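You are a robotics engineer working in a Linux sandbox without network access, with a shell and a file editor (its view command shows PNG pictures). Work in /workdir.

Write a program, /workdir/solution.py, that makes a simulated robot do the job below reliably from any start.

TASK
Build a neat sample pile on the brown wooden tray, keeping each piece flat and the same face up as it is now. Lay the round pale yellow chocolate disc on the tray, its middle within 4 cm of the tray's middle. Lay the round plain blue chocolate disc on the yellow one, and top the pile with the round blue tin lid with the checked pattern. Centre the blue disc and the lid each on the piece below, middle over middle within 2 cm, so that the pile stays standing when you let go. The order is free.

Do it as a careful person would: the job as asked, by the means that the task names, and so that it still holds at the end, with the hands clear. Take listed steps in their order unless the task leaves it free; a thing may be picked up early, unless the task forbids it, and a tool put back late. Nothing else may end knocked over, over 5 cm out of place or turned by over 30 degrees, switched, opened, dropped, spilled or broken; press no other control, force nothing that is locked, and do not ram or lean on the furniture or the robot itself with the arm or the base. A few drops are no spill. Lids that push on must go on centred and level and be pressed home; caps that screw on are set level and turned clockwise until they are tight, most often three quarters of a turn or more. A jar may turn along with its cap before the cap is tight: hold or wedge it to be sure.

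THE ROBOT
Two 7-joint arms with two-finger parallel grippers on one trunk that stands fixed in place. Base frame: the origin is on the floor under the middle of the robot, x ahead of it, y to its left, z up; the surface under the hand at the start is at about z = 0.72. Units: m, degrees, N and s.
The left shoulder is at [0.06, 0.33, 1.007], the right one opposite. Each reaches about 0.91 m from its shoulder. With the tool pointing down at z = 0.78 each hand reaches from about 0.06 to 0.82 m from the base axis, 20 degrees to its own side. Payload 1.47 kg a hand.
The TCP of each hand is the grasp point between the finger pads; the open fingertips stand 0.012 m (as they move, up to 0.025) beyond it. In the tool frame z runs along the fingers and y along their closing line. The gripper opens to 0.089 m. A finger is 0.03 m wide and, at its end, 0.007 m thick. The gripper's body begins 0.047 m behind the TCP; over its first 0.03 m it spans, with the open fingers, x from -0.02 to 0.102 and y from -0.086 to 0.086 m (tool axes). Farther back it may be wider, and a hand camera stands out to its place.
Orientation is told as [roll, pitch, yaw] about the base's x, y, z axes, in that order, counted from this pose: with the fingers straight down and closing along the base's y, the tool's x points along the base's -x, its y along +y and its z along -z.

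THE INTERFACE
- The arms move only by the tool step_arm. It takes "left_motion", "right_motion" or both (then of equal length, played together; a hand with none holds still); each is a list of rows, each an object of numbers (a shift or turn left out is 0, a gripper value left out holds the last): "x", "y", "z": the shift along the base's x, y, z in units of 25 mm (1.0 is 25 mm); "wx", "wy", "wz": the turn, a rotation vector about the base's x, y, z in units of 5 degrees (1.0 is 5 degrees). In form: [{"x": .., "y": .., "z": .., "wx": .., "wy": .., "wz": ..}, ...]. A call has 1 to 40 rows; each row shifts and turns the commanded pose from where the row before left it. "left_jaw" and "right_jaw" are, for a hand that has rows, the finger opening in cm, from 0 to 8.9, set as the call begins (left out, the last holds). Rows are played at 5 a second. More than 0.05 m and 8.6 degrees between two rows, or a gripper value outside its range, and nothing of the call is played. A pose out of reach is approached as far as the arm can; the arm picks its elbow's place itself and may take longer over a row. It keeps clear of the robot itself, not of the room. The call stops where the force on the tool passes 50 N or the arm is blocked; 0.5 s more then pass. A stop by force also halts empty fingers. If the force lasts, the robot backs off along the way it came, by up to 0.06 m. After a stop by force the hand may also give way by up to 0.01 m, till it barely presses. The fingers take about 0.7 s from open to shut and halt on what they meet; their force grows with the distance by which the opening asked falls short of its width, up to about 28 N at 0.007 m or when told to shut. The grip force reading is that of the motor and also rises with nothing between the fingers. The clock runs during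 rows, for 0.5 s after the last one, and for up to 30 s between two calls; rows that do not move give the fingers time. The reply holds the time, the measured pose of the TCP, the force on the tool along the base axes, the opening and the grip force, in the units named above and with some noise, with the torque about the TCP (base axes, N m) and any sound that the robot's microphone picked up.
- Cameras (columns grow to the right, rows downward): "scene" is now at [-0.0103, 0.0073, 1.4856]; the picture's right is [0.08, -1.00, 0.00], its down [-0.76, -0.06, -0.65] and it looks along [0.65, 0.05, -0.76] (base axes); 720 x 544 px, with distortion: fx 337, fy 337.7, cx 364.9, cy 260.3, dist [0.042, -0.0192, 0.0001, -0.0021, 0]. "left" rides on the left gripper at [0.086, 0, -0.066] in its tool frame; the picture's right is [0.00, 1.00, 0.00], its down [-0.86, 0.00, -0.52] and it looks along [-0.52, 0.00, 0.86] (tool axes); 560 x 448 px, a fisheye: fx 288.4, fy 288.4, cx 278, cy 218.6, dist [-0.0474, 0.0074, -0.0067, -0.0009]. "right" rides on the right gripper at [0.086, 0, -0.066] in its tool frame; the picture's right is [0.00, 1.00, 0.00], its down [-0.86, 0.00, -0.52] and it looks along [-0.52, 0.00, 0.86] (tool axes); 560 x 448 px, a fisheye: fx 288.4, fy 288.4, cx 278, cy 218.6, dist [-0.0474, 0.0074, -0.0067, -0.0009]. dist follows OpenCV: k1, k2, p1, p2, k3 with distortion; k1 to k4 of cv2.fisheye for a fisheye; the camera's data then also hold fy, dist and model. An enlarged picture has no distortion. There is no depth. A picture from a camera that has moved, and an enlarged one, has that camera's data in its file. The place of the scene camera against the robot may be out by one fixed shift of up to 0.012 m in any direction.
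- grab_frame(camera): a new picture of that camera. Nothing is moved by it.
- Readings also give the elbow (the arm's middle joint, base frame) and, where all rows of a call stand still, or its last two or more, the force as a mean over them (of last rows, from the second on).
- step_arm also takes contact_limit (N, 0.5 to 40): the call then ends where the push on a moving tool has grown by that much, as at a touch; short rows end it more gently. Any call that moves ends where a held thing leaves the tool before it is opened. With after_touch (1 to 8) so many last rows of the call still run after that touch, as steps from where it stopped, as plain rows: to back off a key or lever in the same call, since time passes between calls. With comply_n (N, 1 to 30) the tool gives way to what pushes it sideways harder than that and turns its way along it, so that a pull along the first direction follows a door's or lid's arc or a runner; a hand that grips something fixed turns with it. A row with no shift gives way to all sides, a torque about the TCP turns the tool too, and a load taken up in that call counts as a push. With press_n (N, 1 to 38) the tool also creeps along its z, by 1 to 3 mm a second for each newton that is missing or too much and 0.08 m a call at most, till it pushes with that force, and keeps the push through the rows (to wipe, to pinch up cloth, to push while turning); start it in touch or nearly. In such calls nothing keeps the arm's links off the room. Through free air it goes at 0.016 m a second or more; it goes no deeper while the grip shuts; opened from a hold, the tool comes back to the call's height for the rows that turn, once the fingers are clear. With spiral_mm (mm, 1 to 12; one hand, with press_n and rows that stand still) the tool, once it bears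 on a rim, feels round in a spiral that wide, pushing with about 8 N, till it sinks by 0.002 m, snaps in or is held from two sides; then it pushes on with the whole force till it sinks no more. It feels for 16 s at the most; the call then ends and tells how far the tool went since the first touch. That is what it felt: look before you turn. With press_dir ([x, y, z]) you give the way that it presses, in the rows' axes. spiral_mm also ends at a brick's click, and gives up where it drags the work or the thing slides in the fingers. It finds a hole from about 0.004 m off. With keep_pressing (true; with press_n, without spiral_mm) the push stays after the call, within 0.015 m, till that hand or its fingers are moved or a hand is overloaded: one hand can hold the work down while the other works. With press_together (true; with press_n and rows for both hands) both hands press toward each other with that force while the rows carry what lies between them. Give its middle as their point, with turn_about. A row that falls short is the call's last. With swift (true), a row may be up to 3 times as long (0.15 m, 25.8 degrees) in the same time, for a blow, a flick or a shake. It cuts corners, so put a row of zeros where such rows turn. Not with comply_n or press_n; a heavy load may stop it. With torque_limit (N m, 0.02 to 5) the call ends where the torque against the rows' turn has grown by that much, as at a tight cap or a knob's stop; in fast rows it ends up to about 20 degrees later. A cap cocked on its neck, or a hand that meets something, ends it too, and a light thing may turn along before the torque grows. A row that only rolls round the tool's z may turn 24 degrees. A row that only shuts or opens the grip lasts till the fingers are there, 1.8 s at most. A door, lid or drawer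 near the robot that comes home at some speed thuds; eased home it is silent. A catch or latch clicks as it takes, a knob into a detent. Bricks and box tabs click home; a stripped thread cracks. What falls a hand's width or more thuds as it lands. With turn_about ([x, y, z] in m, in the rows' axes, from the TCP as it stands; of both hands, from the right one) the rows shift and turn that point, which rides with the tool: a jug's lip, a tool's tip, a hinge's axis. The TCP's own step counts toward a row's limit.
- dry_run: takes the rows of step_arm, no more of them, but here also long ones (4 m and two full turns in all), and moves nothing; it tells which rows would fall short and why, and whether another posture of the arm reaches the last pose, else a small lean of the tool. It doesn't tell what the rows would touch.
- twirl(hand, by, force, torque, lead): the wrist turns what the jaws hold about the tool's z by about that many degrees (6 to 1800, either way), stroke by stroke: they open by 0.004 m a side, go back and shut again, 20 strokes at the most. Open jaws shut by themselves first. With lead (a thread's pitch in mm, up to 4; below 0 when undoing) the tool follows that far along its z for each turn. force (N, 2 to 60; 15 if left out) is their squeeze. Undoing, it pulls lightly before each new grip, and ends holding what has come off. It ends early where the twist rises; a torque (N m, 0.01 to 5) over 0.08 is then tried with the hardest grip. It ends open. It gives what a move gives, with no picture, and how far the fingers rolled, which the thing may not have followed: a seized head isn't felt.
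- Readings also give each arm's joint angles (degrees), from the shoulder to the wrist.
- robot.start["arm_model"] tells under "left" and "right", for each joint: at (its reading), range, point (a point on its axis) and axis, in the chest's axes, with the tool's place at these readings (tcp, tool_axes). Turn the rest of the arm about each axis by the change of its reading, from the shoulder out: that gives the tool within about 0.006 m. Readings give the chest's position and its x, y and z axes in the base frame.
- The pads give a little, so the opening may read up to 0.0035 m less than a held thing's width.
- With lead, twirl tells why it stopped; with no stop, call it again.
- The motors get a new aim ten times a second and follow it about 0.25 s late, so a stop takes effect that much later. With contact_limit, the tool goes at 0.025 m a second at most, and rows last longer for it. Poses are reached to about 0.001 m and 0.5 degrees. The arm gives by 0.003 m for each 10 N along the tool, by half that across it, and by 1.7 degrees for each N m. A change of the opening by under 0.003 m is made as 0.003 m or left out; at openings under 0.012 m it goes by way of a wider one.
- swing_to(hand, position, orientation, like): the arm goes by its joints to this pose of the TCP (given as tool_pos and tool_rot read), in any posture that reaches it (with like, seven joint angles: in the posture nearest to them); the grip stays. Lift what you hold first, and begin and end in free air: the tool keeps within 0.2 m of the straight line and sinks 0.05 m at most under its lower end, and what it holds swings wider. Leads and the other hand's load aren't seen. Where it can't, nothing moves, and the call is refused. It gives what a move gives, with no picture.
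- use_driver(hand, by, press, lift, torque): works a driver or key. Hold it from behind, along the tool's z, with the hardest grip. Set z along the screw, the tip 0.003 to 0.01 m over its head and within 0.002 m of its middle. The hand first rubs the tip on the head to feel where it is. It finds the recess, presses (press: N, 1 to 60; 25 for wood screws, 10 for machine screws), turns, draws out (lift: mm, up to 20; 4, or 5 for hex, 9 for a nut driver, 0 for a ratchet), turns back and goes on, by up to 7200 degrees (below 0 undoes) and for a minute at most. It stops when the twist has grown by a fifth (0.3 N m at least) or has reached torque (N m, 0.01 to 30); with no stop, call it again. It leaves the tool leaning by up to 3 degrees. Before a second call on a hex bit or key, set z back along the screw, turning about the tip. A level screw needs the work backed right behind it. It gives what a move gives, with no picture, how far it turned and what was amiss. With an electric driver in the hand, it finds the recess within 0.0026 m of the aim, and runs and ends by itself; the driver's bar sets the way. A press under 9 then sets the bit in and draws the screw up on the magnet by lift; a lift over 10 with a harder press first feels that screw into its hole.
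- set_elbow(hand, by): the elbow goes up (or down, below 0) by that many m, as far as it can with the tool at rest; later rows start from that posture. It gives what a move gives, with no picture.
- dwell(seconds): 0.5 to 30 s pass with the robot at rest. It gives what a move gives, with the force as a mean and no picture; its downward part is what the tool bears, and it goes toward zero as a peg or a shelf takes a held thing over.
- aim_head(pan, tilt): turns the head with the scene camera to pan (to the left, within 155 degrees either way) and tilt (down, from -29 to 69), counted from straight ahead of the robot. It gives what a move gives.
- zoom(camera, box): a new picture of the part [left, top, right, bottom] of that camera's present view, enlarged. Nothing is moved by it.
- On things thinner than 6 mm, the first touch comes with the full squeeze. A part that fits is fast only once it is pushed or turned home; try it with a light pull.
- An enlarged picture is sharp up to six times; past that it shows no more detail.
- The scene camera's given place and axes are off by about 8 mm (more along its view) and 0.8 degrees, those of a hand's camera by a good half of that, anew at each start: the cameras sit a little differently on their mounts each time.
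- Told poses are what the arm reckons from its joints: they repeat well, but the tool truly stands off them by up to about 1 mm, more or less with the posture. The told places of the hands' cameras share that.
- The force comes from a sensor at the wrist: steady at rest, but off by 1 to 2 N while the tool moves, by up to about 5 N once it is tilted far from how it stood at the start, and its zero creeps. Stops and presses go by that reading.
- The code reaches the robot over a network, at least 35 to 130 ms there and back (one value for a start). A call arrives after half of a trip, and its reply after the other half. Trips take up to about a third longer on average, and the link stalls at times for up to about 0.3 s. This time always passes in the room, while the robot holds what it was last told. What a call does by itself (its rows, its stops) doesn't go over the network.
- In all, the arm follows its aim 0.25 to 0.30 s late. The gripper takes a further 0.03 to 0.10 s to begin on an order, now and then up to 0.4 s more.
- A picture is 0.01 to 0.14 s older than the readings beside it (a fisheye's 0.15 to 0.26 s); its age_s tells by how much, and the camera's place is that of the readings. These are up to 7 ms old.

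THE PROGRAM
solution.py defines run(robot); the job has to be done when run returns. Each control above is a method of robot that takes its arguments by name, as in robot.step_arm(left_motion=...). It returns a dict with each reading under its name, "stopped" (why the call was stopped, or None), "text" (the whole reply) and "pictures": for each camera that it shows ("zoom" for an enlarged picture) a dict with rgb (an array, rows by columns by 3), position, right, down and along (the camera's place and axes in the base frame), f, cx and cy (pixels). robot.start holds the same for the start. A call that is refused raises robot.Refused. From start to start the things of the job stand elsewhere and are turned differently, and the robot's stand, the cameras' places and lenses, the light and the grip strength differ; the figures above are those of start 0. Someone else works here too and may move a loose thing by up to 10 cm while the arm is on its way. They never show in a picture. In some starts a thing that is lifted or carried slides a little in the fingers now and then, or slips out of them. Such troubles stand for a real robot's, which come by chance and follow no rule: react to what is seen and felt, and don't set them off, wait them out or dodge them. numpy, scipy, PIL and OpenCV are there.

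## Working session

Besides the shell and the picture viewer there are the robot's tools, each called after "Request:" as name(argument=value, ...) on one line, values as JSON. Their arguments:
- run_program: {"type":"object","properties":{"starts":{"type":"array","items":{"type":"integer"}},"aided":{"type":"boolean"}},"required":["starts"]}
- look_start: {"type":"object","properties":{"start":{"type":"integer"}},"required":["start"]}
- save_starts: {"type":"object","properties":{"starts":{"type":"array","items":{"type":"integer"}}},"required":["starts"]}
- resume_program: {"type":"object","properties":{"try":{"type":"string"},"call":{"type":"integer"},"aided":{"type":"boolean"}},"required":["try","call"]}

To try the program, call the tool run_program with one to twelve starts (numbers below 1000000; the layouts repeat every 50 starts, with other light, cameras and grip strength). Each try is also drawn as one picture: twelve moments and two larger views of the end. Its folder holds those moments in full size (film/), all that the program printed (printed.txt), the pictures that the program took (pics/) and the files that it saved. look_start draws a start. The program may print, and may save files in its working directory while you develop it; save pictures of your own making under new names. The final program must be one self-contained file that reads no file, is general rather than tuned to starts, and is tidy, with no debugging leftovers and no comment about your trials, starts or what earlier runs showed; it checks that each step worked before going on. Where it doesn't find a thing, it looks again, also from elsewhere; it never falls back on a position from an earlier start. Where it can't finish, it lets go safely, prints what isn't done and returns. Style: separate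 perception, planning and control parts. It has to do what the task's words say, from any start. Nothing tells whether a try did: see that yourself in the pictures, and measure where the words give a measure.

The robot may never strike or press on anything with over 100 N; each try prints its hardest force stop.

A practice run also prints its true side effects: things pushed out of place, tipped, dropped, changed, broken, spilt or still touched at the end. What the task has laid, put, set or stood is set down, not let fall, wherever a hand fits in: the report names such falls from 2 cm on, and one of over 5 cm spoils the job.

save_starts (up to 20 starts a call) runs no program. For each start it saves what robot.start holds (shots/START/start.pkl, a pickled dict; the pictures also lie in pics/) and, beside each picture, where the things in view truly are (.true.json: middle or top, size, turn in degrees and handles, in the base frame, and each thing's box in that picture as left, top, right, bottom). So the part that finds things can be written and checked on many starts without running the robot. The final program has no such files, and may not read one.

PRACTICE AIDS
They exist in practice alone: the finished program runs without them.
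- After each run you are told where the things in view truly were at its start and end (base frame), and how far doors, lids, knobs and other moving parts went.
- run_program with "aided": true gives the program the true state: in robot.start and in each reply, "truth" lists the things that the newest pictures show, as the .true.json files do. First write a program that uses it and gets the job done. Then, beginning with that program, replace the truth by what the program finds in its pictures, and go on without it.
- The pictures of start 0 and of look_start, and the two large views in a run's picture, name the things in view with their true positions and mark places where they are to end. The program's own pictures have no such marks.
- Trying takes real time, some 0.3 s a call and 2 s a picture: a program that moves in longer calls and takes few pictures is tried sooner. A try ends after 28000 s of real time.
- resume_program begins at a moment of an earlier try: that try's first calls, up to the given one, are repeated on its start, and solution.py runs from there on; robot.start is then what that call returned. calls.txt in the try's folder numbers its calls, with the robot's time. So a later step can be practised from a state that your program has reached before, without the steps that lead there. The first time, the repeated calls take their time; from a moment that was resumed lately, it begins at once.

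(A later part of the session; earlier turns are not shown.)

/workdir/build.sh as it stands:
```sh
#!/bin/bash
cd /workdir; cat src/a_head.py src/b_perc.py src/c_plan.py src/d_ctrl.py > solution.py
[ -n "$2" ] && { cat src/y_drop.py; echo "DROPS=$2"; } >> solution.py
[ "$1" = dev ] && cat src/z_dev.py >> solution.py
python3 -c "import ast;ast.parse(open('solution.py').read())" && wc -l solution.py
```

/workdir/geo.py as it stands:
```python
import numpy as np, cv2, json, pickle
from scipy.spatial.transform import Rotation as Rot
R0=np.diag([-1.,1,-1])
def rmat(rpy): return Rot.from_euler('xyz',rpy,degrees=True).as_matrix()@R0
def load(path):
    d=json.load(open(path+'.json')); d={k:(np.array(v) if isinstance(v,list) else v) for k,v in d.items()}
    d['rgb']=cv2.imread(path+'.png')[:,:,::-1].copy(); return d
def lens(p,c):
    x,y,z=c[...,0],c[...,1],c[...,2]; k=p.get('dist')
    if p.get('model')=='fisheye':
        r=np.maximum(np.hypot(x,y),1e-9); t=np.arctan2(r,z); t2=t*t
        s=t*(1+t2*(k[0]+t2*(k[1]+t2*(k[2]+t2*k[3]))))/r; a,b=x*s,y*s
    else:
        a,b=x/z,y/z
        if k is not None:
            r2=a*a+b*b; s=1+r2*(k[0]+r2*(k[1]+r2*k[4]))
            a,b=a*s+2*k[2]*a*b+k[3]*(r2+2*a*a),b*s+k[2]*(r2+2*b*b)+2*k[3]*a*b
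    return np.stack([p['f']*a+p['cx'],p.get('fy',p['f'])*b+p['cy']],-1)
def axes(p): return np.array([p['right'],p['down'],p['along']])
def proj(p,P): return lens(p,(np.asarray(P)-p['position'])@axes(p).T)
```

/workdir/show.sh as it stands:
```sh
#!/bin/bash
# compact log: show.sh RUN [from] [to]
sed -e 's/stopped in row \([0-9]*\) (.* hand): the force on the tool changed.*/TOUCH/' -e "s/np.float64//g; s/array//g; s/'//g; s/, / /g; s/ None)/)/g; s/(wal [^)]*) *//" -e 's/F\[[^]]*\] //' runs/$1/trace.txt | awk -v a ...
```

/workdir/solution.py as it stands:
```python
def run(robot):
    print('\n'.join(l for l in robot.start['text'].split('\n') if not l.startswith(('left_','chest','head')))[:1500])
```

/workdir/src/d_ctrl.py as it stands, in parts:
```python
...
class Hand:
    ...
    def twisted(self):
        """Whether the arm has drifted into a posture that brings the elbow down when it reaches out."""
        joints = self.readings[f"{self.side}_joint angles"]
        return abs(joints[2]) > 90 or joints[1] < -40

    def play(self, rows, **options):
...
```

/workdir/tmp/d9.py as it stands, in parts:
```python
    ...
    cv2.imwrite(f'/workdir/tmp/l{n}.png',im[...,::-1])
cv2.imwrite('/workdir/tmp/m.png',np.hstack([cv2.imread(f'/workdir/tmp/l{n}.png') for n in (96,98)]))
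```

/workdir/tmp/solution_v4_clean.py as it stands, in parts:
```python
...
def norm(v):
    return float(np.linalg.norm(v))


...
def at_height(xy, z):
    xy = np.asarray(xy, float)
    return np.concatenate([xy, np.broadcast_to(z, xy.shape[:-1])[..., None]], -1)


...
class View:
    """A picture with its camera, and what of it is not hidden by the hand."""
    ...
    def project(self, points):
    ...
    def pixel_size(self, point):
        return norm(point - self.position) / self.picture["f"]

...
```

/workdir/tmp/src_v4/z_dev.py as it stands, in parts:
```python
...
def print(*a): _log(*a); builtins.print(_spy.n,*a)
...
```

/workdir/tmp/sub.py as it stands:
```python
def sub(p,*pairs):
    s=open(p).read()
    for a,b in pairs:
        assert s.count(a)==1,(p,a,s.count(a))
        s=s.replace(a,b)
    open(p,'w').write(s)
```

```bash
cd /workdir && cp tmp/solution_v4_clean.py solution.py && cat > tmp/d10.py <<'E'
import glob,re,numpy as np
rows=[];ring=[]
for d in sorted(glob.glob('/workdir/runs/0*/trace.txt')):
    run=d.split('/')[-2]
    for l in open(d):
        m=re.match(r'(\d+) t\S+ (\w) \[(.*?)\] (\[.*?\]) (\[.*?\]) F.* op (\S+) (\S+) j(\[.*?\])',l)
        if not m: continue
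        n,h,st,p,r,op,f,j=m.groups(); p,r,j=eval(p),eval(r),eval(j)
        sh=np.array([.06,.33 if h=='l' else -.33]); v=np.array(p[:2])-sh
        rec=(run,int(n),h,st,round(np.linalg.norm(v),3),round(np.degrees(np.arctan2(v[1],v[0]))),round(r[1]),round((r[2]+180-np.degrees(np.arctan2(v[1],v[0]))+180)%360-180),j)
        if st.endswith('take') and float(f)>10: rows.append(rec)
        if abs(j[4])>85: ring.append(rec)
print(len(rows),'lifts')
for r in sorted(rows,key=lambda r:-abs(r[-1][4]))[:32]: print(r)
print('---- |j5|>85',len(ring))
for r in ring[:40]: print(r)
E
python3 tmp/d10.py
```

```text
164 lifts
('006_start5', 95, 'l', 'take', np.float64(0.48), -23, 30, 0, [45, 21, -13, 129, 128, 0, -117])
('009_start8', 181, 'r', 'take', np.float64(0.532), 27, 30, 0, [126, -90, -95, 131, -119, 67, 56])
('018_start32', 86, 'r', 'take', np.float64(0.524), 26, 30, -10, [7, 24, 11, 126, -100, 5, 99])
('009_start18', 96, 'l', 'take', np.float64(0.499), -34, 25, 0, [-82, -37, 123, 132, 93, 22, -69])
('015_start202', 28, 'l', 'take', np.float64(0.519), -51, 25, 0, [-83, -29, 141, 129, 80, 11, -62])
('015_start205', 31, 'l', 'take', np.float64(0.567), -33, 30, 0, [12, 30, 11, 121, -80, 0, 68])
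('006_start2', 102, 'l', 'take', np.float64(0.448), -24, 25, 0, [-8, 22, 45, 141, 79, -19, -75])
('009_start18', 75, 'l', 'take', np.float64(0.49), -36, 25, 0, [18, 20, 6, 135, -74, -2, 62])
('015_start207', 81, 'l', 'take', np.float64(0.464), -26, 20, 0, [-101, -23, 136, 139, 72, 11, -56])
('015_start200', 24, 'r', 'take', np.float64(0.5), 29, 30, 0, [-3, 29, 45, 136, 67, -24, -68])
('018_start32', 24, 'r', 'take', np.float64(0.521), 11, 30, 0, [28, 26, -30, 132, -66, -17, 63])
('014_start21', 27, 'l', 'take', np.float64(0.624), -30, 30, 0, [6, 37, 19, 111, -65, 6, 52])
('014_start28', 84, 'r', 'take', np.float64(0.455), 42, 25, 0, [26, 17, 26, 144, 62, -13, -55])
('014_start28', 28, 'l', 'take', np.float64(0.571), -59, 25, 0, [28, 31, 25, 121, -60, 9, 46])
('009_start18', 24, 'l', 'take', np.float64(0.58), -57, 25, 0, [27, 32, 24, 119, -58, 10, 45])
('015_start202', 57, 'l', 'take', np.float64(0.725), 2, 25, 0, [-152, -59, 139, 81, 58, 33, -33])
('015_start203', 78, 'l', 'take', np.float64(0.476), -30, 20, 0, [-6, 20, 29, 139, -57, 6, 44])
('006_start2', 27, 'l', 'take', np.float64(0.577), -54, 25, 0, [27, 31, 21, 120, -56, 8, 44])
('014_start21', 53, 'l', 'take', np.float64(0.557), 11, 30, 0, [-12, 27, -7, 127, -56, -8, 50])
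('018_start32', 59, 'r', 'take', np.float64(0.745), 44, 30, 0, [19, 58, 31, 79, -55, 23, 33])
('006_start5', 23, 'l', 'take', np.float64(0.614), -35, 30, 0, [20, 34, 8, 115, -53, 0, 44])
('015_start204', 27, 'l', 'take', np.float64(0.542), -38, 20, 0, [3, 28, 30, 126, -53, 13, 40])
('014_start25', 53, 'l', 'take', np.float64(0.782), -2, 35, 0, [20, 62, -25, 71, 51, 19, -31])
('015_start203', 27, 'l', 'take', np.float64(0.621), -35, 20, 0, [1, 41, 34, 107, -50, 24, 34])
('015_start207', 28, 'l', 'take', np.float64(0.65), -57, 15, 0, [-88, -49, 138, 95, 50, 37, -30])
('014_start8', 24, 'l', 'take', np.float64(0.708), -54, 20, 0, [26, 55, 36, 83, -48, 34, 27])
('014_start8', 75, 'l', 'take', np.float64(0.546), -27, 20, 0, [-2, 28, 24, 125, -48, 11, 37])
('015_start203', 53, 'l', 'take', np.float64(0.542), -18, 20, 0, [-14, 27, 28, 126, -47, 13, 36])
('014_start11', 84, 'r', 'take', np.float64(0.516), 44, 15, 0, [4, 27, 35, 128, -46, 18, 34])
('015_start206', 27, 'l', 'take', np.float64(0.564), -44, 40, 0, [7, 42, 49, 130, 46, -36, -58])
('006_start3', 74, 'l', 'take', np.float64(0.474), -30, 20, 0, [7, 17, 16, 141, -45, 2, 36])
('009_start13', 24, 'l', 'take', np.float64(0.603), -49, 20, 0, [18, 36, 30, 112, -45, 20, 32])
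---- |j5|>85 71
('006_start1', 17, 'r', 'take straddle feel_down', np.float64(0.362), -10, 15, -10, [-61, 15, 38, 151, -87, 8, 81])
('006_start5', 86, 'l', 'look_at travel', np.float64(0.433), -23, 30, 0, [32, 6, 3, 141, 113, -6, -102])
('006_start5', 88, 'l', 'look_at travel', np.float64(0.429), -23, 30, 0, [51, 13, -19, 137, 137, 0, -127])
('006_start5', 90, 'l', 'take straddle', np.float64(0.449), -23, 30, 0, [54, 22, -23, 133, 141, 4, -129])
('006_start5', 91, 'l', 'take straddle feel_down', np.float64(0.449), -23, 30, 0, [55, 24, -25, 133, 143, 6, -130])
('006_start5', 92, 'l', 'take straddle', np.float64(0.48), -23, 30, 0, [50, 27, -19, 127, 136, 4, -123])
('006_start5', 94, 'l', 'take grip set_jaw', np.float64(0.48), -23, 30, 0, [50, 27, -19, 127, 136, 4, -123])
('006_start5', 95, 'l', 'take', np.float64(0.48), -23, 30, 0, [45, 21, -13, 129, 128, 0, -117])
('006_start5', 96, 'l', 'line_up carry', np.float64(0.545), -19, 30, 0, [44, 28, -15, 123, 93, 0, -79])
('006_start5', 97, 'l', 'carry check_load', np.float64(0.545), -19, 30, 0, [44, 28, -15, 123, 93, 0, -80])
('006_start5', 98, 'l', 'let_go release set_jaw', np.float64(0.545), -19, 30, 0, [44, 28, -15, 123, 93, 0, -80])
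('009_start18', 70, 'l', 'take straddle', np.float64(0.459), -36, 25, 0, [16, 22, 8, 132, -112, -2, 101])
('009_start18', 71, 'l', 'take straddle feel_down', np.float64(0.459), -36, 25, 0, [11, 25, 13, 130, -120, 0, 106])
('009_start18', 72, 'l', 'take straddle', np.float64(0.49), -36, 25, 0, [19, 27, 5, 127, -106, -2, 94])
('009_start18', 74, 'l', 'take grip set_jaw', np.float64(0.49), -36, 25, 0, [20, 27, 5, 127, -105, -2, 94])
('009_start18', 89, 'l', 'look_at travel', np.float64(0.444), -34, 25, 0, [-73, -25, 118, 143, 94, 14, -73])
('009_start18', 91, 'l', 'take straddle', np.float64(0.469), -34, 25, 0, [-80, -37, 124, 136, 102, 21, -76])
('009_start18', 92, 'l', 'take straddle feel_down', np.float64(0.469), -34, 25, 0, [-82, -39, 126, 135, 107, 22, -80])
('009_start18', 93, 'l', 'take straddle', np.float64(0.499), -34, 25, 0, [-85, -42, 126, 130, 102, 24, -74])
('009_start18', 95, 'l', 'take grip set_jaw', np.float64(0.499), -34, 25, 0, [-85, -42, 126, 130, 102, 23, -75])
('009_start18', 96, 'l', 'take', np.float64(0.499), -34, 25, 0, [-82, -37, 123, 132, 93, 22, -69])
('009_start8', 135, 'r', 'deliver carry', np.float64(0.785), 27, 25, 0, [175, -94, -89, 56, -105, 66, 27])
('009_start8', 136, 'r', 'put_away', np.float64(0.784), 27, 25, 0, [175, -94, -89, 56, -105, 66, 27])
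('009_start8', 137, 'r', 'put_away carry', np.float64(0.531), 27, 25, 0, [128, -88, -94, 129, -111, 70, 54])
('009_start8', 138, 'r', 'lower', np.float64(0.532), 27, 25, 0, [128, -88, -94, 128, -111, 70, 54])
('009_start8', 139, 'r', 'put_away lower feel_down', np.float64(0.532), 27, 25, 0, [129, -90, -98, 127, -116, 67, 55])
('009_start8', 140, 'r', 'put_away lower check_load', np.float64(0.532), 27, 25, 0, [129, -90, -98, 127, -116, 67, 55])
('009_start8', 141, 'r', 'leave release set_jaw', np.float64(0.532), 27, 25, 0, [129, -90, -98, 127, -116, 67, 55])
('009_start8', 142, 'r', 'leave', np.float64(0.532), 27, 25, 0, [129, -89, -97, 128, -114, 68, 55])
('009_start8', 143, 'r', 'leave', np.float64(0.531), 27, 25, 0, [128, -87, -94, 128, -111, 69, 54])
('009_start8', 144, 'r', 'recover let_go', np.float64(0.532), 27, 25, 0, [128, -85, -88, 129, -104, 72, 53])
('009_start8', 153, 'r', 'look_at travel', np.float64(0.397), 13, 30, 0, [88, -95, -88, 159, -115, 78, 55])
('009_start8', 171, 'r', 'look_at travel', np.float64(0.485), 27, 30, 0, [118, -87, -87, 141, -111, 71, 57])
('009_start8', 173, 'r', 'look_at travel', np.float64(0.484), 27, 30, 0, [118, -89, -95, 141, -119, 69, 58])
('009_start8', 175, 'r', 'take straddle', np.float64(0.533), 27, 30, 0, [126, -92, -98, 130, -122, 67, 57])
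('009_start8', 176, 'r', 'take straddle set_jaw', np.float64(0.533), 27, 30, 0, [126, -92, -98, 130, -122, 67, 57])
('009_start8', 177, 'r', 'take straddle feel_down', np.float64(0.534), 27, 30, 0, [127, -93, -100, 130, -124, 66, 57])
('009_start8', 178, 'r', 'take straddle', np.float64(0.532), 27, 30, 0, [126, -92, -100, 130, -123, 66, 57])
('009_start8', 180, 'r', 'take grip set_jaw', np.float64(0.532), 27, 30, 0, [126, -92, -100, 130, -123, 66, 57])
('009_start8', 181, 'r', 'take', np.float64(0.532), 27, 30, 0, [126, -90, -95, 131, -119, 67, 56])
```

```bash
cd /workdir && python3 - <<'E'
import sys; sys.path.insert(0,'tmp')
from sub import sub
sub('src/d_ctrl.py',
("""        \"\"\"Whether the arm has drifted into a posture that brings the elbow down when it reaches out.\"\"\"
        joints = self.readings[f"{self.side}_joint angles"]
        return abs(joints[2]) > 90 or joints[1] < -40
""","""        \"\"\"Whether the arm has drifted into a posture that shortens its reach or brings the elbow down.\"\"\"
        _, shoulder, upper_arm, _, forearm, wrist, _ = self.readings[f"{self.side}_joint angles"]
        return abs(upper_arm) > 90 or shoulder < -40 or (abs(forearm) > 90 and wrist < -10)
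"""))
E
./build.sh dev
```

```text
1356 solution.py
```

Request:
resume_program(try="017_start32", call=38, aided=true)

```text
start 32: the program ran to its end; ended at 299 s after 88 calls; force stops 0; side effects: none; picture: runs/023_start32/film.png
truly, at the start (base frame, m): chocolate disc middle [0.571, -0.232, 0.725], turned 153.0 degrees; walnut tray top [0.857, -0.095, 0.729], turned 141.0 degrees; chocolate disc middle [0.644, 0.119, 0.725], turned -129.0 degrees; tin lid middle [0.53, -0.106, 0.725], turned 85.0 degrees; coin dish middle [0.604, -0.469, 0.728], turned 80.0 degrees; wooden pen holder middle [0.774, -0.457, 0.77], turned 59.0 degrees
truly, at the end (base frame, m): chocolate disc middle [0.839, -0.1, 0.734], turned 167.0 degrees; walnut tray top [0.857, -0.095, 0.729], turned 141.0 degrees; chocolate disc middle [0.838, -0.1, 0.745], turned -151.0 degrees; tin lid middle [0.838, -0.1, 0.748], turned 86.0 degrees; pot lid middle [0.598, -0.764, 0.938], turned 57.0 degrees; steel water pot middle [0.612, -0.742, 0.822], turned 57.0 degrees; flask cap middle [0.695, -0.628, 0.919], turned 85.0 degrees
truly, parts that move: matcha chocolate stock box lid turns from 0 (shut) to 150 (open) degrees: -0 at the start, -0 to -0 on the way, -0 at the end; nut chocolate stock box lid turns from 0 (shut) to 150 (open) degrees: -0 at the start, -0 to -0 on the way, -0 at the end; milk chocolate stock box lid turns from 0 (shut) to 150 (open) degrees: -0 at the start, -0 to -0 on the way, -0 at the end; fruit chocolate stock box lid turns from 0 (shut) to 150 (open) degrees: -0 at the start, -0 to -0 on the way, -0 at the end; dated stock box lid turns from 0 (shut) to 150 (open) degrees: -0 at the start, -0 to -0 on the way, -0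 at the end
88 the pile stands on the tray
```

```bash
cd /workdir && ./show.sh 023_start32 1 14 150; python3 ev.py '023*'; ./build.sh && md5sum solution.py && cp solution.py tmp/solution_v5_clean.py && diff tmp/solution_v4_clean.py solution.py; for s in 30 31 33 34 35 36 37 38 39 40 41; do echo -n "$s: "; cat runs/017_start$s/printed.txt | tr '\n' '|'; echo; done
```

```text
1 t99.8 r [park travel] [0.318 -0.6991 1.0501] [-0.1 9.9 124.9] op 0.0884 0.0 j[-5 37 -84 84 -137 -82 146] 
2 t104.9 r [survey park travel swing_to_ring] [0.3187 -0.6981 1.0496] [0.0 10.1 125.1] op 0.0884 0.0 j[-56 -13 1 120 0 63 0] 
4 PIC scene (cho [0.653 -0.27 0.725] 0) (cho [0.644 0.119 0.725] 0) (tin [0.53 -0.106 0.725] 0)
    find_tray [ 0.86  -0.094] 51.0 d0.003
    find_top yellow disc [ 0.6601 -0.2731  0.7299]
    find_top blue disc [0.652  0.1212 0.7298]
    find_top tin lid [ 0.5339 -0.1055  0.7299]
5 t113.5 r [calibrate travel] [0.4489 -0.1052 1.05] [-0.2 10.1 -150.3] op 0.0884 0.1 j[-12 -17 37 120 13 64 -10] 
6 t116.6 r [calibrate travel] [0.6489 0.0101 1.0504] [0.7 54.7 -149.6] op 0.0884 0.1 j[5 14 21 111 -44 0 37] 
7 PIC right (cho [0.653 -0.27 0.725] 0) (cho [0.644 0.119 0.725] 0) (tin [0.53 -0.106 0.725] 0)
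    find_mount_error  [ 0.0047 -0.003   0.0039 -0.0003  0.0016 -0.0024] 0.97
8 t120.6 r [inspect_tray travel] [0.4911 -0.2025 1.0503] [-0.4 10.1 -163.6] op 0.0884 0.0 j[-25 -17 36 120 12 64 -10] 
9 t124.2 r [inspect_tray travel] [0.8116 -0.1084 0.8977] [0.1 30.2 -163.6] op 0.0884 0.1 j[-1 52 28 67 -33 36 17] 
10 PIC right (cho [0.653 -0.27 0.725] 0) (cho [0.644 0.119 0.725] 0) (tin [0.53 -0.106 0.725] 0)
    find_tray [ 0.856 -0.094] 51.0 d0.002
    plan_move yellow disc right lean 30 turn 0 -> [ 0.8387 -0.0991] L1
11 t129.3 r [look_at travel] [0.5077 -0.288 1.0495] [0.0 9.8 -174.5] op 0.0884 0.1 j[-32 -16 33 120 10 64 -8] 
12 t132.2 r [look_at travel] [0.6126 -0.277 0.8201] [0.1 29.8 -174.8] op 0.0884 0.1 j[-9 19 8 131 -43 0 36] 
13 PIC right (cho [0.653 -0.27 0.725] 0) (cho [0.644 0.119 0.725] 0) (tin [0.53 -0.106 0.725] 0)
    find_top yellow disc [ 0.6518 -0.2697  0.7285]
    plan_move yellow disc right lean 30 turn 0 -> [ 0.8387 -0.0991] L1
14 t134.4 r [look_at travel] [0.6046 -0.2745 0.7848] [0.1 30.3 -174.2] op 0.0884 0.0 j[7 24 -9 131 -47 -9 42] 
== 023_start32
   10 yellow r lean 30 turn 0 L1 | 36 blue r lean 30 turn 0 L2 | 62 lid r lean 30 turn 0 L3 | 65 lid r lean 30 turn -10 L3
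1312 solution.py
05b2f4ba7746ebb60864d704033e7076  solution.py
882,884c882,884
<         """Whether the arm has drifted into a posture that brings the elbow down when it reaches out."""
<         joints = self.readings[f"{self.side}_joint angles"]
<         return abs(joints[2]) > 90 or joints[1] < -40
---
>         """Whether the arm has drifted into a posture that shortens its reach or brings the elbow down."""
>         _, shoulder, upper_arm, _, forearm, wrist, _ = self.readings[f"{self.side}_joint angles"]
>         return abs(upper_arm) > 90 or shoulder < -40 or (abs(forearm) > 90 and wrist < -10)
30: the pile stands on the tray|
31: the pile stands on the tray|
33: the pile stands on the tray|
34: the pile stands on the tray|
35: the pile stands on the tray|
36: the pile stands on the tray|
37: the pile stands on the tray|
38: the pile stands on the tray|
39: the pile stands on the tray|
40: the pile stands on the tray|
41: the pile stands on the tray|
```

Request:
run_program(starts=[42,43,44,45,46,47,48,49,332,421,518,605])

```text
start 42: the program ran to its end; ended at 267 s after 110 calls; force stops 0; side effects: none; picture: runs/024_start42/film.png
truly, at the start (base frame, m): chocolate disc middle [0.417, -0.217, 0.725], turned 109.0 degrees; walnut tray top [0.692, 0.038, 0.729], turned 168.0 degrees; chocolate disc middle [0.386, 0.143, 0.725], turned 88.0 degrees; tin lid middle [0.477, 0.086, 0.725], turned 84.0 degrees; flask cap middle [0.631, -0.439, 0.919], turned 84.0 degrees; coin dish middle [0.543, -0.278, 0.728], turned 79.0 degrees; tea flask middle [0.631, -0.439, 0.822], turned 84.0 degrees; wooden pen holder middle [0.714, -0.269, 0.77], turned 58.0 degrees; pot lid middle [0.532, -0.573, 0.938], turned 56.0 degrees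; walnut tray middle [0.692, 0.038, 0.728], turned 168.0 degrees; steel water pot middle [0.546, -0.551, 0.822], turned 56.0 degrees
truly, at the end (base frame, m): chocolate disc middle [0.695, 0.038, 0.734], turned 141.0 degrees; walnut tray top [0.692, 0.038, 0.729], turned 168.0 degrees; tin lid middle [0.696, 0.037, 0.748], turned 89.0 degrees; pot lid middle [0.532, -0.573, 0.938], turned 56.0 degrees; steel water pot middle [0.546, -0.551, 0.822], turned 56.0 degrees; flask cap middle [0.631, -0.439, 0.919], turned 84.0 degrees; white serving dish middle [0.346, -0.985, 0.731], turned 88.0 degrees
the pile stands on the tray

start 43: the program ran to its end; ended at 273 s after 109 calls; force stops 0; side effects: none; picture: runs/024_start43/film.png
truly, at the start (base frame, m): chocolate disc middle [0.624, -0.151, 0.725], turned 92.0 degrees; walnut tray top [0.717, 0.057, 0.729], turned 176.0 degrees; chocolate disc middle [0.387, 0.202, 0.725], turned 48.0 degrees; tin lid middle [0.395, -0.018, 0.725], turned 93.0 degrees; wooden pen holder middle [0.687, -0.33, 0.77], turned 67.0 degrees; coin dish middle [0.52, -0.366, 0.728], turned 88.0 degrees; walnut tray middle [0.717, 0.057, 0.728], turned 176.0 degrees; flask cap middle [0.633, -0.511, 0.919], turned 93.0 degrees; tea flask middle [0.633, -0.511, 0.822], turned 93.0 degrees
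truly, at the end (base frame, m): chocolate disc middle [0.716, 0.056, 0.734], turned 113.0 degrees; walnut tray top [0.717, 0.057, 0.729], turned 176.0 degrees; tin lid middle [0.72, 0.055, 0.748], turned 117.0 degrees; pot lid middle [0.556, -0.66, 0.938], turned 65.0 degrees; steel water pot middle [0.567, -0.635, 0.822], turned 65.0 degrees; flask cap middle [0.633, -0.511, 0.919], turned 93.0 degrees; tea flask middle [0.633, -0.511, 0.822], turned 93.0 degrees; white serving dish middle [0.494, -0.938, 0.731], turned 97.0 degrees
truly, parts that move: matcha chocolate stock box lid turns from 0 (shut) to 150 (open) degrees: -0 at the start, -0 to -0 on the way, -0 at the end; nut chocolate stock box lid turns from 0 (shut) to 150 (open) degrees: -0 at the start, -0 to -0 on the way, -0 at the end; milk chocolate stock box lid turns from 0 (shut) to 150 (open) degrees: -0 at the start, -0 to -0 on the way, -0 at the end; fruit chocolate stock box lid turns from 0 (shut) to 150 (open) degrees: -0 at the start, -0 to -0 on the way, -0 at the end
the pile stands on the tray

start 44: the program ran to its end; ended at 240 s after 110 calls; force stops 0; side effects: none; picture: runs/024_start44/film.png
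truly, at the start (base frame, m): chocolate disc middle [0.397, -0.065, 0.725], turned -33.0 degrees; walnut tray top [0.87, 0.031, 0.729], turned 19.0 degrees; chocolate disc middle [0.568, 0.061, 0.725], turned 175.0 degrees; tin lid middle [0.354, 0.05, 0.725], turned 94.0 degrees; flask cap middle [0.601, -0.439, 0.919], turned 94.0 degrees; wooden pen holder middle [0.652, -0.256, 0.77], turned 68.0 degrees; coin dish middle [0.485, -0.296, 0.728], turned 89.0 degrees; tea flask middle [0.601, -0.439, 0.822], turned 94.0 degrees; pot lid middle [0.527, -0.588, 0.938], turned 66.0 degrees; steel water pot middle [0.538, -0.564, 0.822], turned 66.0 degrees
truly, at the end (base frame, m): chocolate disc middle [0.849, 0.039, 0.734], turned -4.0 degrees; walnut tray top [0.87, 0.031, 0.729], turned 19.0 degrees; tin lid middle [0.849, 0.041, 0.748], turned 117.0 degrees; pot lid middle [0.527, -0.588, 0.938], turned 66.0 degrees; steel water pot middle [0.538, -0.564, 0.822], turned 66.0 degrees; flask cap middle [0.601, -0.439, 0.919], turned 94.0 degrees
truly, parts that move: milk chocolate stock box lid turns from 0 (shut) to 150 (open) degrees: -0 at the start, -0 to -0 on the way, -0 at the end; matcha chocolate stock box lid turns from 0 (shut) to 150 (open) degrees: -0 at the start, -0 to -0 on the way, -0 at the end; till paper cover turns from 0 (shut) to 105 (open) degrees: -0 at the start, -0 to -0 on the way, -0 at the end; nut chocolate stock box lid turns from 0 (shut) to 150 (open) degrees: -0 at the start, -0 to -0 on the way, -0 at the end
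the pile stands on the tray

start 45: the program ran to its end; ended at 323 s after 145 calls; force stops 0; side effects: none; picture: runs/024_start45/film.png
truly, at the start (base frame, m): chocolate disc middle [0.424, -0.123, 0.725], turned -42.0 degrees; walnut tray top [0.805, 0.046, 0.729], turned 72.0 degrees; chocolate disc middle [0.704, 0.26, 0.725], turned 79.0 degrees; tin lid middle [0.477, 0.178, 0.725], turned 90.0 degrees; coin dish middle [0.58, -0.178, 0.728], turned 85.0 degrees; flask cap middle [0.684, -0.33, 0.919], turned 90.0 degrees; wooden pen holder middle [0.749, -0.152, 0.77], turned 64.0 degrees; tea flask middle [0.684, -0.33, 0.822], turned 90.0 degrees; pot lid middle [0.598, -0.473, 0.938], turned 62.0 degrees; steel water pot middle [0.61, -0.45, 0.822], turned 62.0 degrees; walnut tray middle [0.805, 0.046, 0.728], turned 72.0 degrees
truly, at the end (base frame, m): chocolate disc middle [0.803, 0.048, 0.734], turned -12.0 degrees; walnut tray top [0.805, 0.046, 0.729], turned 72.0 degrees; tin lid middle [0.803, 0.047, 0.748], turned 89.0 degrees; pot lid middle [0.598, -0.473, 0.938], turned 62.0 degrees; white serving dish middle [0.456, -0.891, 0.731], turned 94.0 degrees; steel water pot middle [0.61, -0.45, 0.822], turned 62.0 degrees
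truly, parts that move: milk chocolate stock box lid turns from 0 (shut) to 150 (open) degrees: -0 at the start, -0 to -0 on the way, -0 at the end; matcha chocolate stock box lid turns from 0 (shut) to 150 (open) degrees: -0 at the start, -0 to -0 on the way, -0 at the end; nut chocolate stock box lid turns from 0 (shut) to 150 (open) degrees: -0 at the start, -0 to -0 on the way, -0 at the end
setback: the yellow disc slipped out of the left hand
the pile stands on the tray

start 46: the program ran to its end; ended at 201 s after 90 calls; force stops 0; side effects: none; picture: runs/024_start46/film.png
truly, at the start (base frame, m): chocolate disc middle [0.652, -0.175, 0.725], turned -70.0 degrees; walnut tray top [0.876, -0.027, 0.729], turned 2.0 degrees; chocolate disc middle [0.654, 0.13, 0.725], turned 125.0 degrees; tin lid middle [0.39, 0.005, 0.725], turned 95.0 degrees; coin dish middle [0.527, -0.339, 0.728], turned 90.0 degrees; wooden pen holder middle [0.692, -0.296, 0.77], turned 69.0 degrees; flask cap middle [0.645, -0.479, 0.919], turned 95.0 degrees; tea flask middle [0.645, -0.479, 0.822], turned 95.0 degrees
truly, at the end (base frame, m): chocolate disc middle [0.85, -0.037, 0.734], turned -64.0 degrees; walnut tray top [0.876, -0.027, 0.729], turned 2.0 degrees; chocolate disc middle [0.849, -0.037, 0.745], turned 107.0 degrees; tin lid middle [0.848, -0.038, 0.748], turned 70.0 degrees; pot lid middle [0.573, -0.631, 0.938], turned 67.0 degrees; steel water pot middle [0.584, -0.606, 0.822], turned 67.0 degrees; flask cap middle [0.645, -0.479, 0.919], turned 95.0 degrees
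truly, parts that move: milk chocolate stock box lid turns from 0 (shut) to 150 (open) degrees: -0 at the start, -0 to -0 on the way, -0 at the end; matcha chocolate stock box lid turns from 0 (shut) to 150 (open) degrees: -0 at the start, -0 to -0 on the way, -0 at the end; nut chocolate stock box lid turns from 0 (shut) to 150 (open) degrees: -0 at the start, -0 to -0 on the way, -0 at the end; dated stock box lid turns from 0 (shut) to 150 (open) degrees: -0 at the start, -0 to -0 on the way, -0 at the end; till paper cover turns from 0 (shut) to 105 (open) degrees: -0 at the start, -0 to -0 on the way, -0 at the end
the pile stands on the tray

start 47: the program ran to its end; ended at 224 s after 101 calls; force stops 0; side effects: none; picture: runs/024_start47/film.png
truly, at the start (base frame, m): chocolate disc middle [0.526, -0.084, 0.725], turned -58.0 degrees; walnut tray top [0.822, 0.037, 0.729], turned 1.0 degrees; chocolate disc middle [0.569, 0.206, 0.725], turned -143.0 degrees; tin lid middle [0.543, 0.048, 0.725], turned 91.0 degrees; coin dish middle [0.652, -0.305, 0.728], turned 86.0 degrees; wooden pen holder middle [0.821, -0.277, 0.77], turned 65.0 degrees; walnut tray middle [0.822, 0.037, 0.728], turned 1.0 degrees; flask cap middle [0.758, -0.455, 0.919], turned 91.0 degrees; tea flask middle [0.758, -0.455, 0.822], turned 91.0 degrees
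truly, at the end (base frame, m): chocolate disc middle [0.812, 0.042, 0.734], turned -36.0 degrees; walnut tray top [0.822, 0.037, 0.729], turned 1.0 degrees; tin lid middle [0.813, 0.043, 0.748], turned 99.0 degrees; pot lid middle [0.675, -0.6, 0.938], turned 63.0 degrees; steel water pot middle [0.687, -0.577, 0.822], turned 63.0 degrees
truly, parts that move: milk chocolate stock box lid turns from 0 (shut) to 150 (open) degrees: -0 at the start, -0 to -0 on the way, -0 at the end; matcha chocolate stock box lid turns from 0 (shut) to 150 (open) degrees: -0 at the start, -0 to -0 on the way, -0 at the end; nut chocolate stock box lid turns from 0 (shut) to 150 (open) degrees: -0 at the start, -0 to -0 on the way, -0 at the end
the pile stands on the tray

start 48: the program ran to its end; ended at 306 s after 124 calls; force stops 0; side effects: none; picture: runs/024_start48/film.png
truly, at the start (base frame, m): chocolate disc middle [0.423, -0.018, 0.725], turned -151.0 degrees; walnut tray top [0.823, 0.198, 0.729], turned -23.0 degrees; chocolate disc middle [0.781, 0.417, 0.725], turned 11.0 degrees; tin lid middle [0.504, 0.154, 0.725], turned 90.0 degrees; wooden pen holder middle [0.777, -0.175, 0.77], turned 64.0 degrees; coin dish middle [0.608, -0.201, 0.728], turned 85.0 degrees; flask cap middle [0.713, -0.353, 0.919], turned 90.0 degrees; tea flask middle [0.713, -0.353, 0.822], turned 90.0 degrees; pot lid middle [0.627, -0.496, 0.938], turned 62.0 degrees; steel water pot middle [0.64, -0.473, 0.822], turned 62.0 degrees; walnut tray middle [0.823, 0.198, 0.728], turned -23.0 degrees
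truly, at the end (base frame, m): chocolate disc middle [0.824, 0.198, 0.734], turned -112.0 degrees; walnut tray top [0.823, 0.198, 0.729], turned -23.0 degrees; tin lid middle [0.825, 0.198, 0.748], turned 102.0 degrees; pot lid middle [0.627, -0.496, 0.938], turned 62.0 degrees; white serving dish middle [0.486, -0.943, 0.731], turned 94.0 degrees; steel water pot middle [0.64, -0.473, 0.822], turned 62.0 degrees
setback: the yellow disc slipped out of the left hand
the pile stands on the tray

start 49: the program ran to its end; ended at 233 s after 104 calls; force stops 0; side effects: none; picture: runs/024_start49/film.png
truly, at the start (base frame, m): chocolate disc middle [0.411, 0.046, 0.725], turned -69.0 degrees; walnut tray top [0.714, 0.239, 0.729], turned -22.0 degrees; chocolate disc middle [0.627, 0.544, 0.725], turned -102.0 degrees; tin lid middle [0.474, 0.214, 0.725], turned 97.0 degrees; coin dish middle [0.619, -0.127, 0.728], turned 92.0 degrees; flask cap middle [0.741, -0.265, 0.919], turned 97.0 degrees; wooden pen holder middle [0.784, -0.08, 0.77], turned 71.0 degrees; walnut tray middle [0.714, 0.239, 0.728], turned -22.0 degrees; tea flask middle [0.741, -0.265, 0.822], turned 97.0 degrees
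truly, at the end (base frame, m): chocolate disc middle [0.714, 0.239, 0.734], turned -38.0 degrees; walnut tray top [0.714, 0.239, 0.729], turned -22.0 degrees; tin lid middle [0.716, 0.238, 0.748], turned 104.0 degrees
setback: the blue disc slipped out of the left hand
the pile stands on the tray

start 332: the program ran to its end; ended at 201 s after 94 calls; force stops 0; side effects: none; picture: runs/024_start332/film.png
truly, at the start (base frame, m): chocolate disc middle [0.571, -0.232, 0.725], turned 153.0 degrees; walnut tray top [0.857, -0.094, 0.729], turned 141.0 degrees; chocolate disc middle [0.644, 0.119, 0.725], turned -129.0 degrees; tin lid middle [0.53, -0.106, 0.725], turned 85.0 degrees; coin dish middle [0.604, -0.469, 0.728], turned 80.0 degrees
truly, at the end (base frame, m): chocolate disc middle [0.84, -0.099, 0.734], turned 158.0 degrees; walnut tray top [0.857, -0.094, 0.729], turned 141.0 degrees; chocolate disc middle [0.84, -0.099, 0.745], turned -151.0 degrees; tin lid middle [0.841, -0.098, 0.748], turned 75.0 degrees; pot lid middle [0.598, -0.764, 0.938], turned 57.0 degrees; steel water pot middle [0.612, -0.742, 0.822], turned 57.0 degrees; flask cap middle [0.695, -0.628, 0.919], turned 85.0 degrees
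truly, parts that move: milk chocolate stock box lid turns from 0 (shut) to 150 (open) degrees: -0 at the start, -0 to -0 on the way, -0 at the end; matcha chocolate stock box lid turns from 0 (shut) to 150 (open) degrees: -0 at the start, -0 to -0 on the way, -0 at the end; nut chocolate stock box lid turns from 0 (shut) to 150 (open) degrees: -0 at the start, -0 to -0 on the way, -0 at the end; fruit chocolate stock box lid turns from 0 (shut) to 150 (open) degrees: -0 at the start, -0 to -0 on the way, -0 at the end; dated stock box lid turns from 0 (shut) to 150 (open) degrees: -0 at the start, -0 to -0 on the way, -0 at the end
the pile stands on the tray

start 421: the program ran to its end; ended at 203 s after 90 calls; force stops 0; side effects: none; picture: runs/024_start421/film.png
truly, at the start (base frame, m): chocolate disc middle [0.597, 0.017, 0.725], turned 33.0 degrees; walnut tray top [0.875, 0.198, 0.729], turned 142.0 degrees; chocolate disc middle [0.605, 0.431, 0.725], turned -119.0 degrees; tin lid middle [0.529, 0.172, 0.725], turned 93.0 degrees; coin dish middle [0.654, -0.176, 0.728], turned 88.0 degrees; flask cap middle [0.768, -0.321, 0.919], turned 93.0 degrees; wooden pen holder middle [0.822, -0.139, 0.77], turned 67.0 degrees; tea flask middle [0.768, -0.321, 0.822], turned 93.0 degrees
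truly, at the end (base frame, m): chocolate disc middle [0.859, 0.201, 0.734], turned 54.0 degrees; walnut tray top [0.875, 0.198, 0.729], turned 142.0 degrees; tin lid middle [0.86, 0.203, 0.748], turned 103.0 degrees
truly, parts that move: milk chocolate stock box lid turns from 0 (shut) to 150 (open) degrees: -0 at the start, -0 to -0 on the way, -0 at the end; nut chocolate stock box lid turns from 0 (shut) to 150 (open) degrees: -0 at the start, -0 to -0 on the way, -0 at the end; matcha chocolate stock box lid turns from 0 (shut) to 150 (open) degrees: -0 at the start, -0 to -0 on the way, -0 at the end
the pile stands on the tray

start 518: the program ran to its end; ended at 229 s after 97 calls; force stops 0; side effects: none; picture: runs/024_start518/film.png
truly, at the start (base frame, m): chocolate disc middle [0.377, -0.153, 0.725], turned 16.0 degrees; walnut tray top [0.803, 0.041, 0.729], turned 157.0 degrees; chocolate disc middle [0.601, 0.388, 0.725], turned -145.0 degrees; tin lid middle [0.454, 0.046, 0.725], turned 93.0 degrees; coin dish middle [0.576, -0.303, 0.728], turned 88.0 degrees; wooden pen holder middle [0.743, -0.268, 0.77], turned 67.0 degrees; flask cap middle [0.688, -0.449, 0.919], turned 93.0 degrees
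truly, at the end (base frame, m): chocolate disc middle [0.8, 0.042, 0.734], turned 56.0 degrees; walnut tray top [0.803, 0.041, 0.729], turned 157.0 degrees; tin lid middle [0.799, 0.042, 0.748], turned 112.0 degrees; pot lid middle [0.61, -0.597, 0.938], turned 65.0 degrees; steel water pot middle [0.621, -0.573, 0.822], turned 65.0 degrees; white serving dish middle [0.485, -0.917, 0.731], turned 97.0 degrees
truly, parts that move: milk chocolate stock box lid turns from 0 (shut) to 150 (open) degrees: -0 at the start, -0 to -0 on the way, -0 at the end; matcha chocolate stock box lid turns from 0 (shut) to 150 (open) degrees: -0 at the start, -0 to -0 on the way, -0 at the end; nut chocolate stock box lid turns from 0 (shut) to 150 (open) degrees: -0 at the start, -0 to -0 on the way, -0 at the end; fruit chocolate stock box lid turns from 0 (shut) to 150 (open) degrees: -0 at the start, -0 to -0 on the way, -0 at the end
the pile stands on the tray

start 605: the program ran to its end; ended at 347 s after 158 calls; force stops 0; side effects: none; picture: runs/024_start605/film.png
truly, at the start (base frame, m): chocolate disc middle [0.562, -0.019, 0.725], turned -16.0 degrees; walnut tray top [0.867, 0.151, 0.729], turned -27.0 degrees; chocolate disc middle [0.397, 0.364, 0.725], turned 134.0 degrees; tin lid middle [0.498, 0.145, 0.725], turned 94.0 degrees; coin dish middle [0.627, -0.202, 0.728], turned 89.0 degrees; wooden pen holder middle [0.793, -0.164, 0.77], turned 68.0 degrees; flask cap middle [0.741, -0.345, 0.919], turned 94.0 degrees; tea flask middle [0.741, -0.345, 0.822], turned 94.0 degrees; pot lid middle [0.666, -0.495, 0.938], turned 66.0 degrees
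truly, at the end (base frame, m): chocolate disc middle [0.851, 0.154, 0.734], turned 6.0 degrees; walnut tray top [0.867, 0.151, 0.729], turned -27.0 degrees; tin lid middle [0.851, 0.153, 0.748], turned 104.0 degrees; pot lid middle [0.666, -0.495, 0.938], turned 66.0 degrees
truly, parts that move: milk chocolate stock box lid turns from 0 (shut) to 150 (open) degrees: -0 at the start, -0 to -0 on the way, -0 at the end; matcha chocolate stock box lid turns from 0 (shut) to 150 (open) degrees: -0 at the start, -0 to -0 on the way, -0 at the end; nut chocolate stock box lid turns from 0 (shut) to 150 (open) degrees: -0 at the start, -0 to -0 on the way, -0 at the end
setback: the blue disc slipped out of the left hand
setback: the blue disc slipped out of the left hand
the pile stands on the tray
```

```bash
cd /workdir && cat > tmp/d11.py <<'E'
import sys; sys.path.insert(0,'/workdir')
from replay import *
ends={42:(.695,.038),43:(.716,.056),44:(.849,.039),45:(.803,.048),46:(.85,-.037),47:(.812,.042),48:(.824,.198),49:(.714,.239),332:(.84,-.099),421:(.859,.201),518:(.8,.042),605:(.851,.154)}
def crop(p,xy,r):
    pic=load(p[:-4]); v=View(pic); c=at_height(xy,.745); u=v.project(c); h=r/v.pixel_size(c)
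    M=np.array([[110/h,0,110-u[0]*110/h],[0,110/h,110-u[1]*110/h]])
    return cv2.warpAffine(np.ascontiguousarray(pic['rgb']),M,(220,220),flags=cv2.INTER_CUBIC)[...,::-1].copy()
cells=[]
for s,xy in ends.items():
    ps=[p for p in sorted(glob.glob(f'/workdir/runs/024_start{s}/pics/*.png')) if 'scene' not in p]
    a,b=crop(ps[-4],xy,.06),crop(ps[-1],xy,.10)
    cv2.putText(a,str(s),(4,20),0,.7,(0,0,255),2); cells.append(np.hstack([a,b]))
cv2.imwrite('/workdir/tmp/m.png',np.vstack([np.hstack(cells[i:i+3]) for i in range(0,12,3)]))
E
python3 tmp/d11.py; md5sum solution.py runs/024_start42/solution.py
```

```text
05b2f4ba7746ebb60864d704033e7076  solution.py
05b2f4ba7746ebb60864d704033e7076  runs/024_start42/solution.py
```

View /workdir/tmp/m.png

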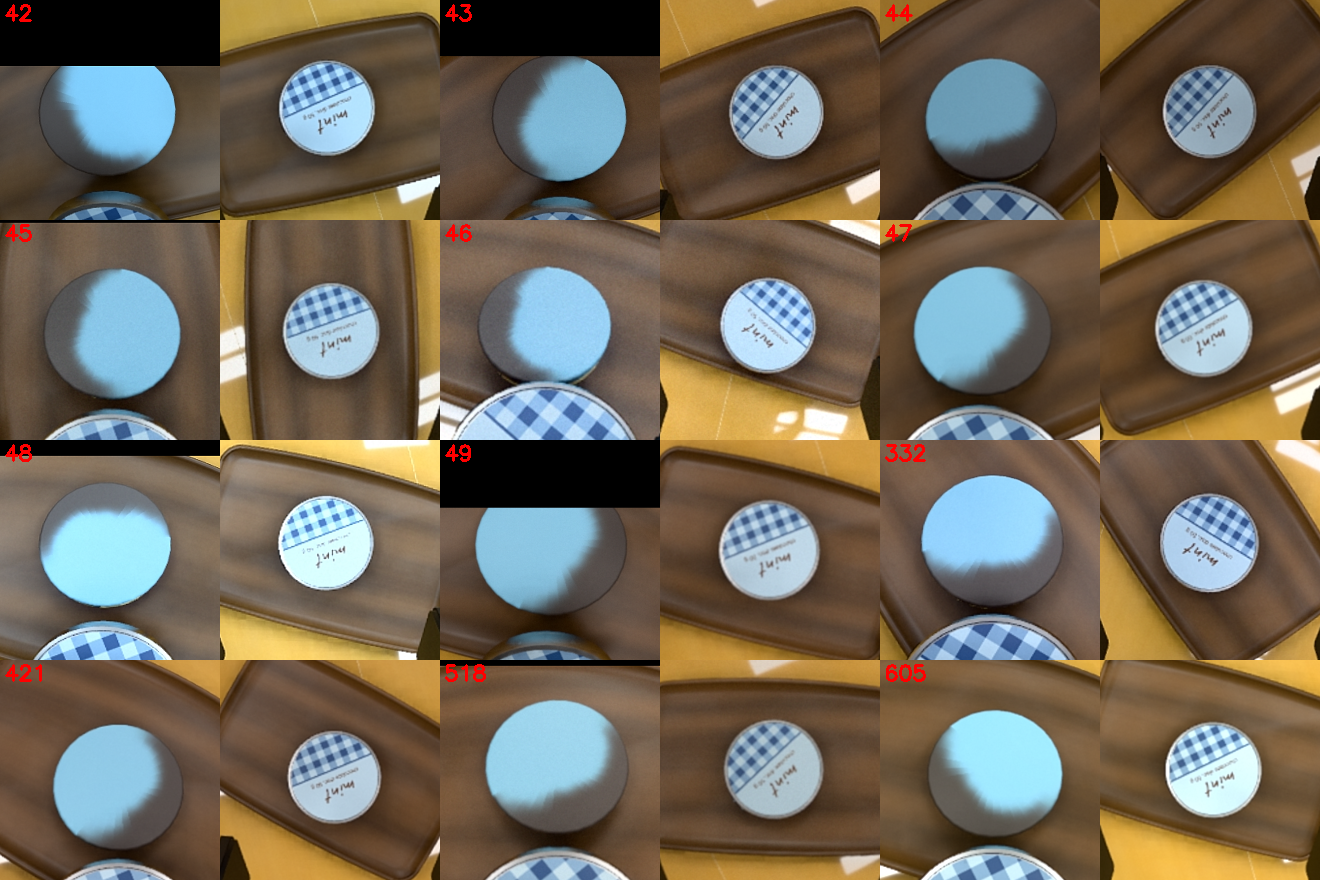

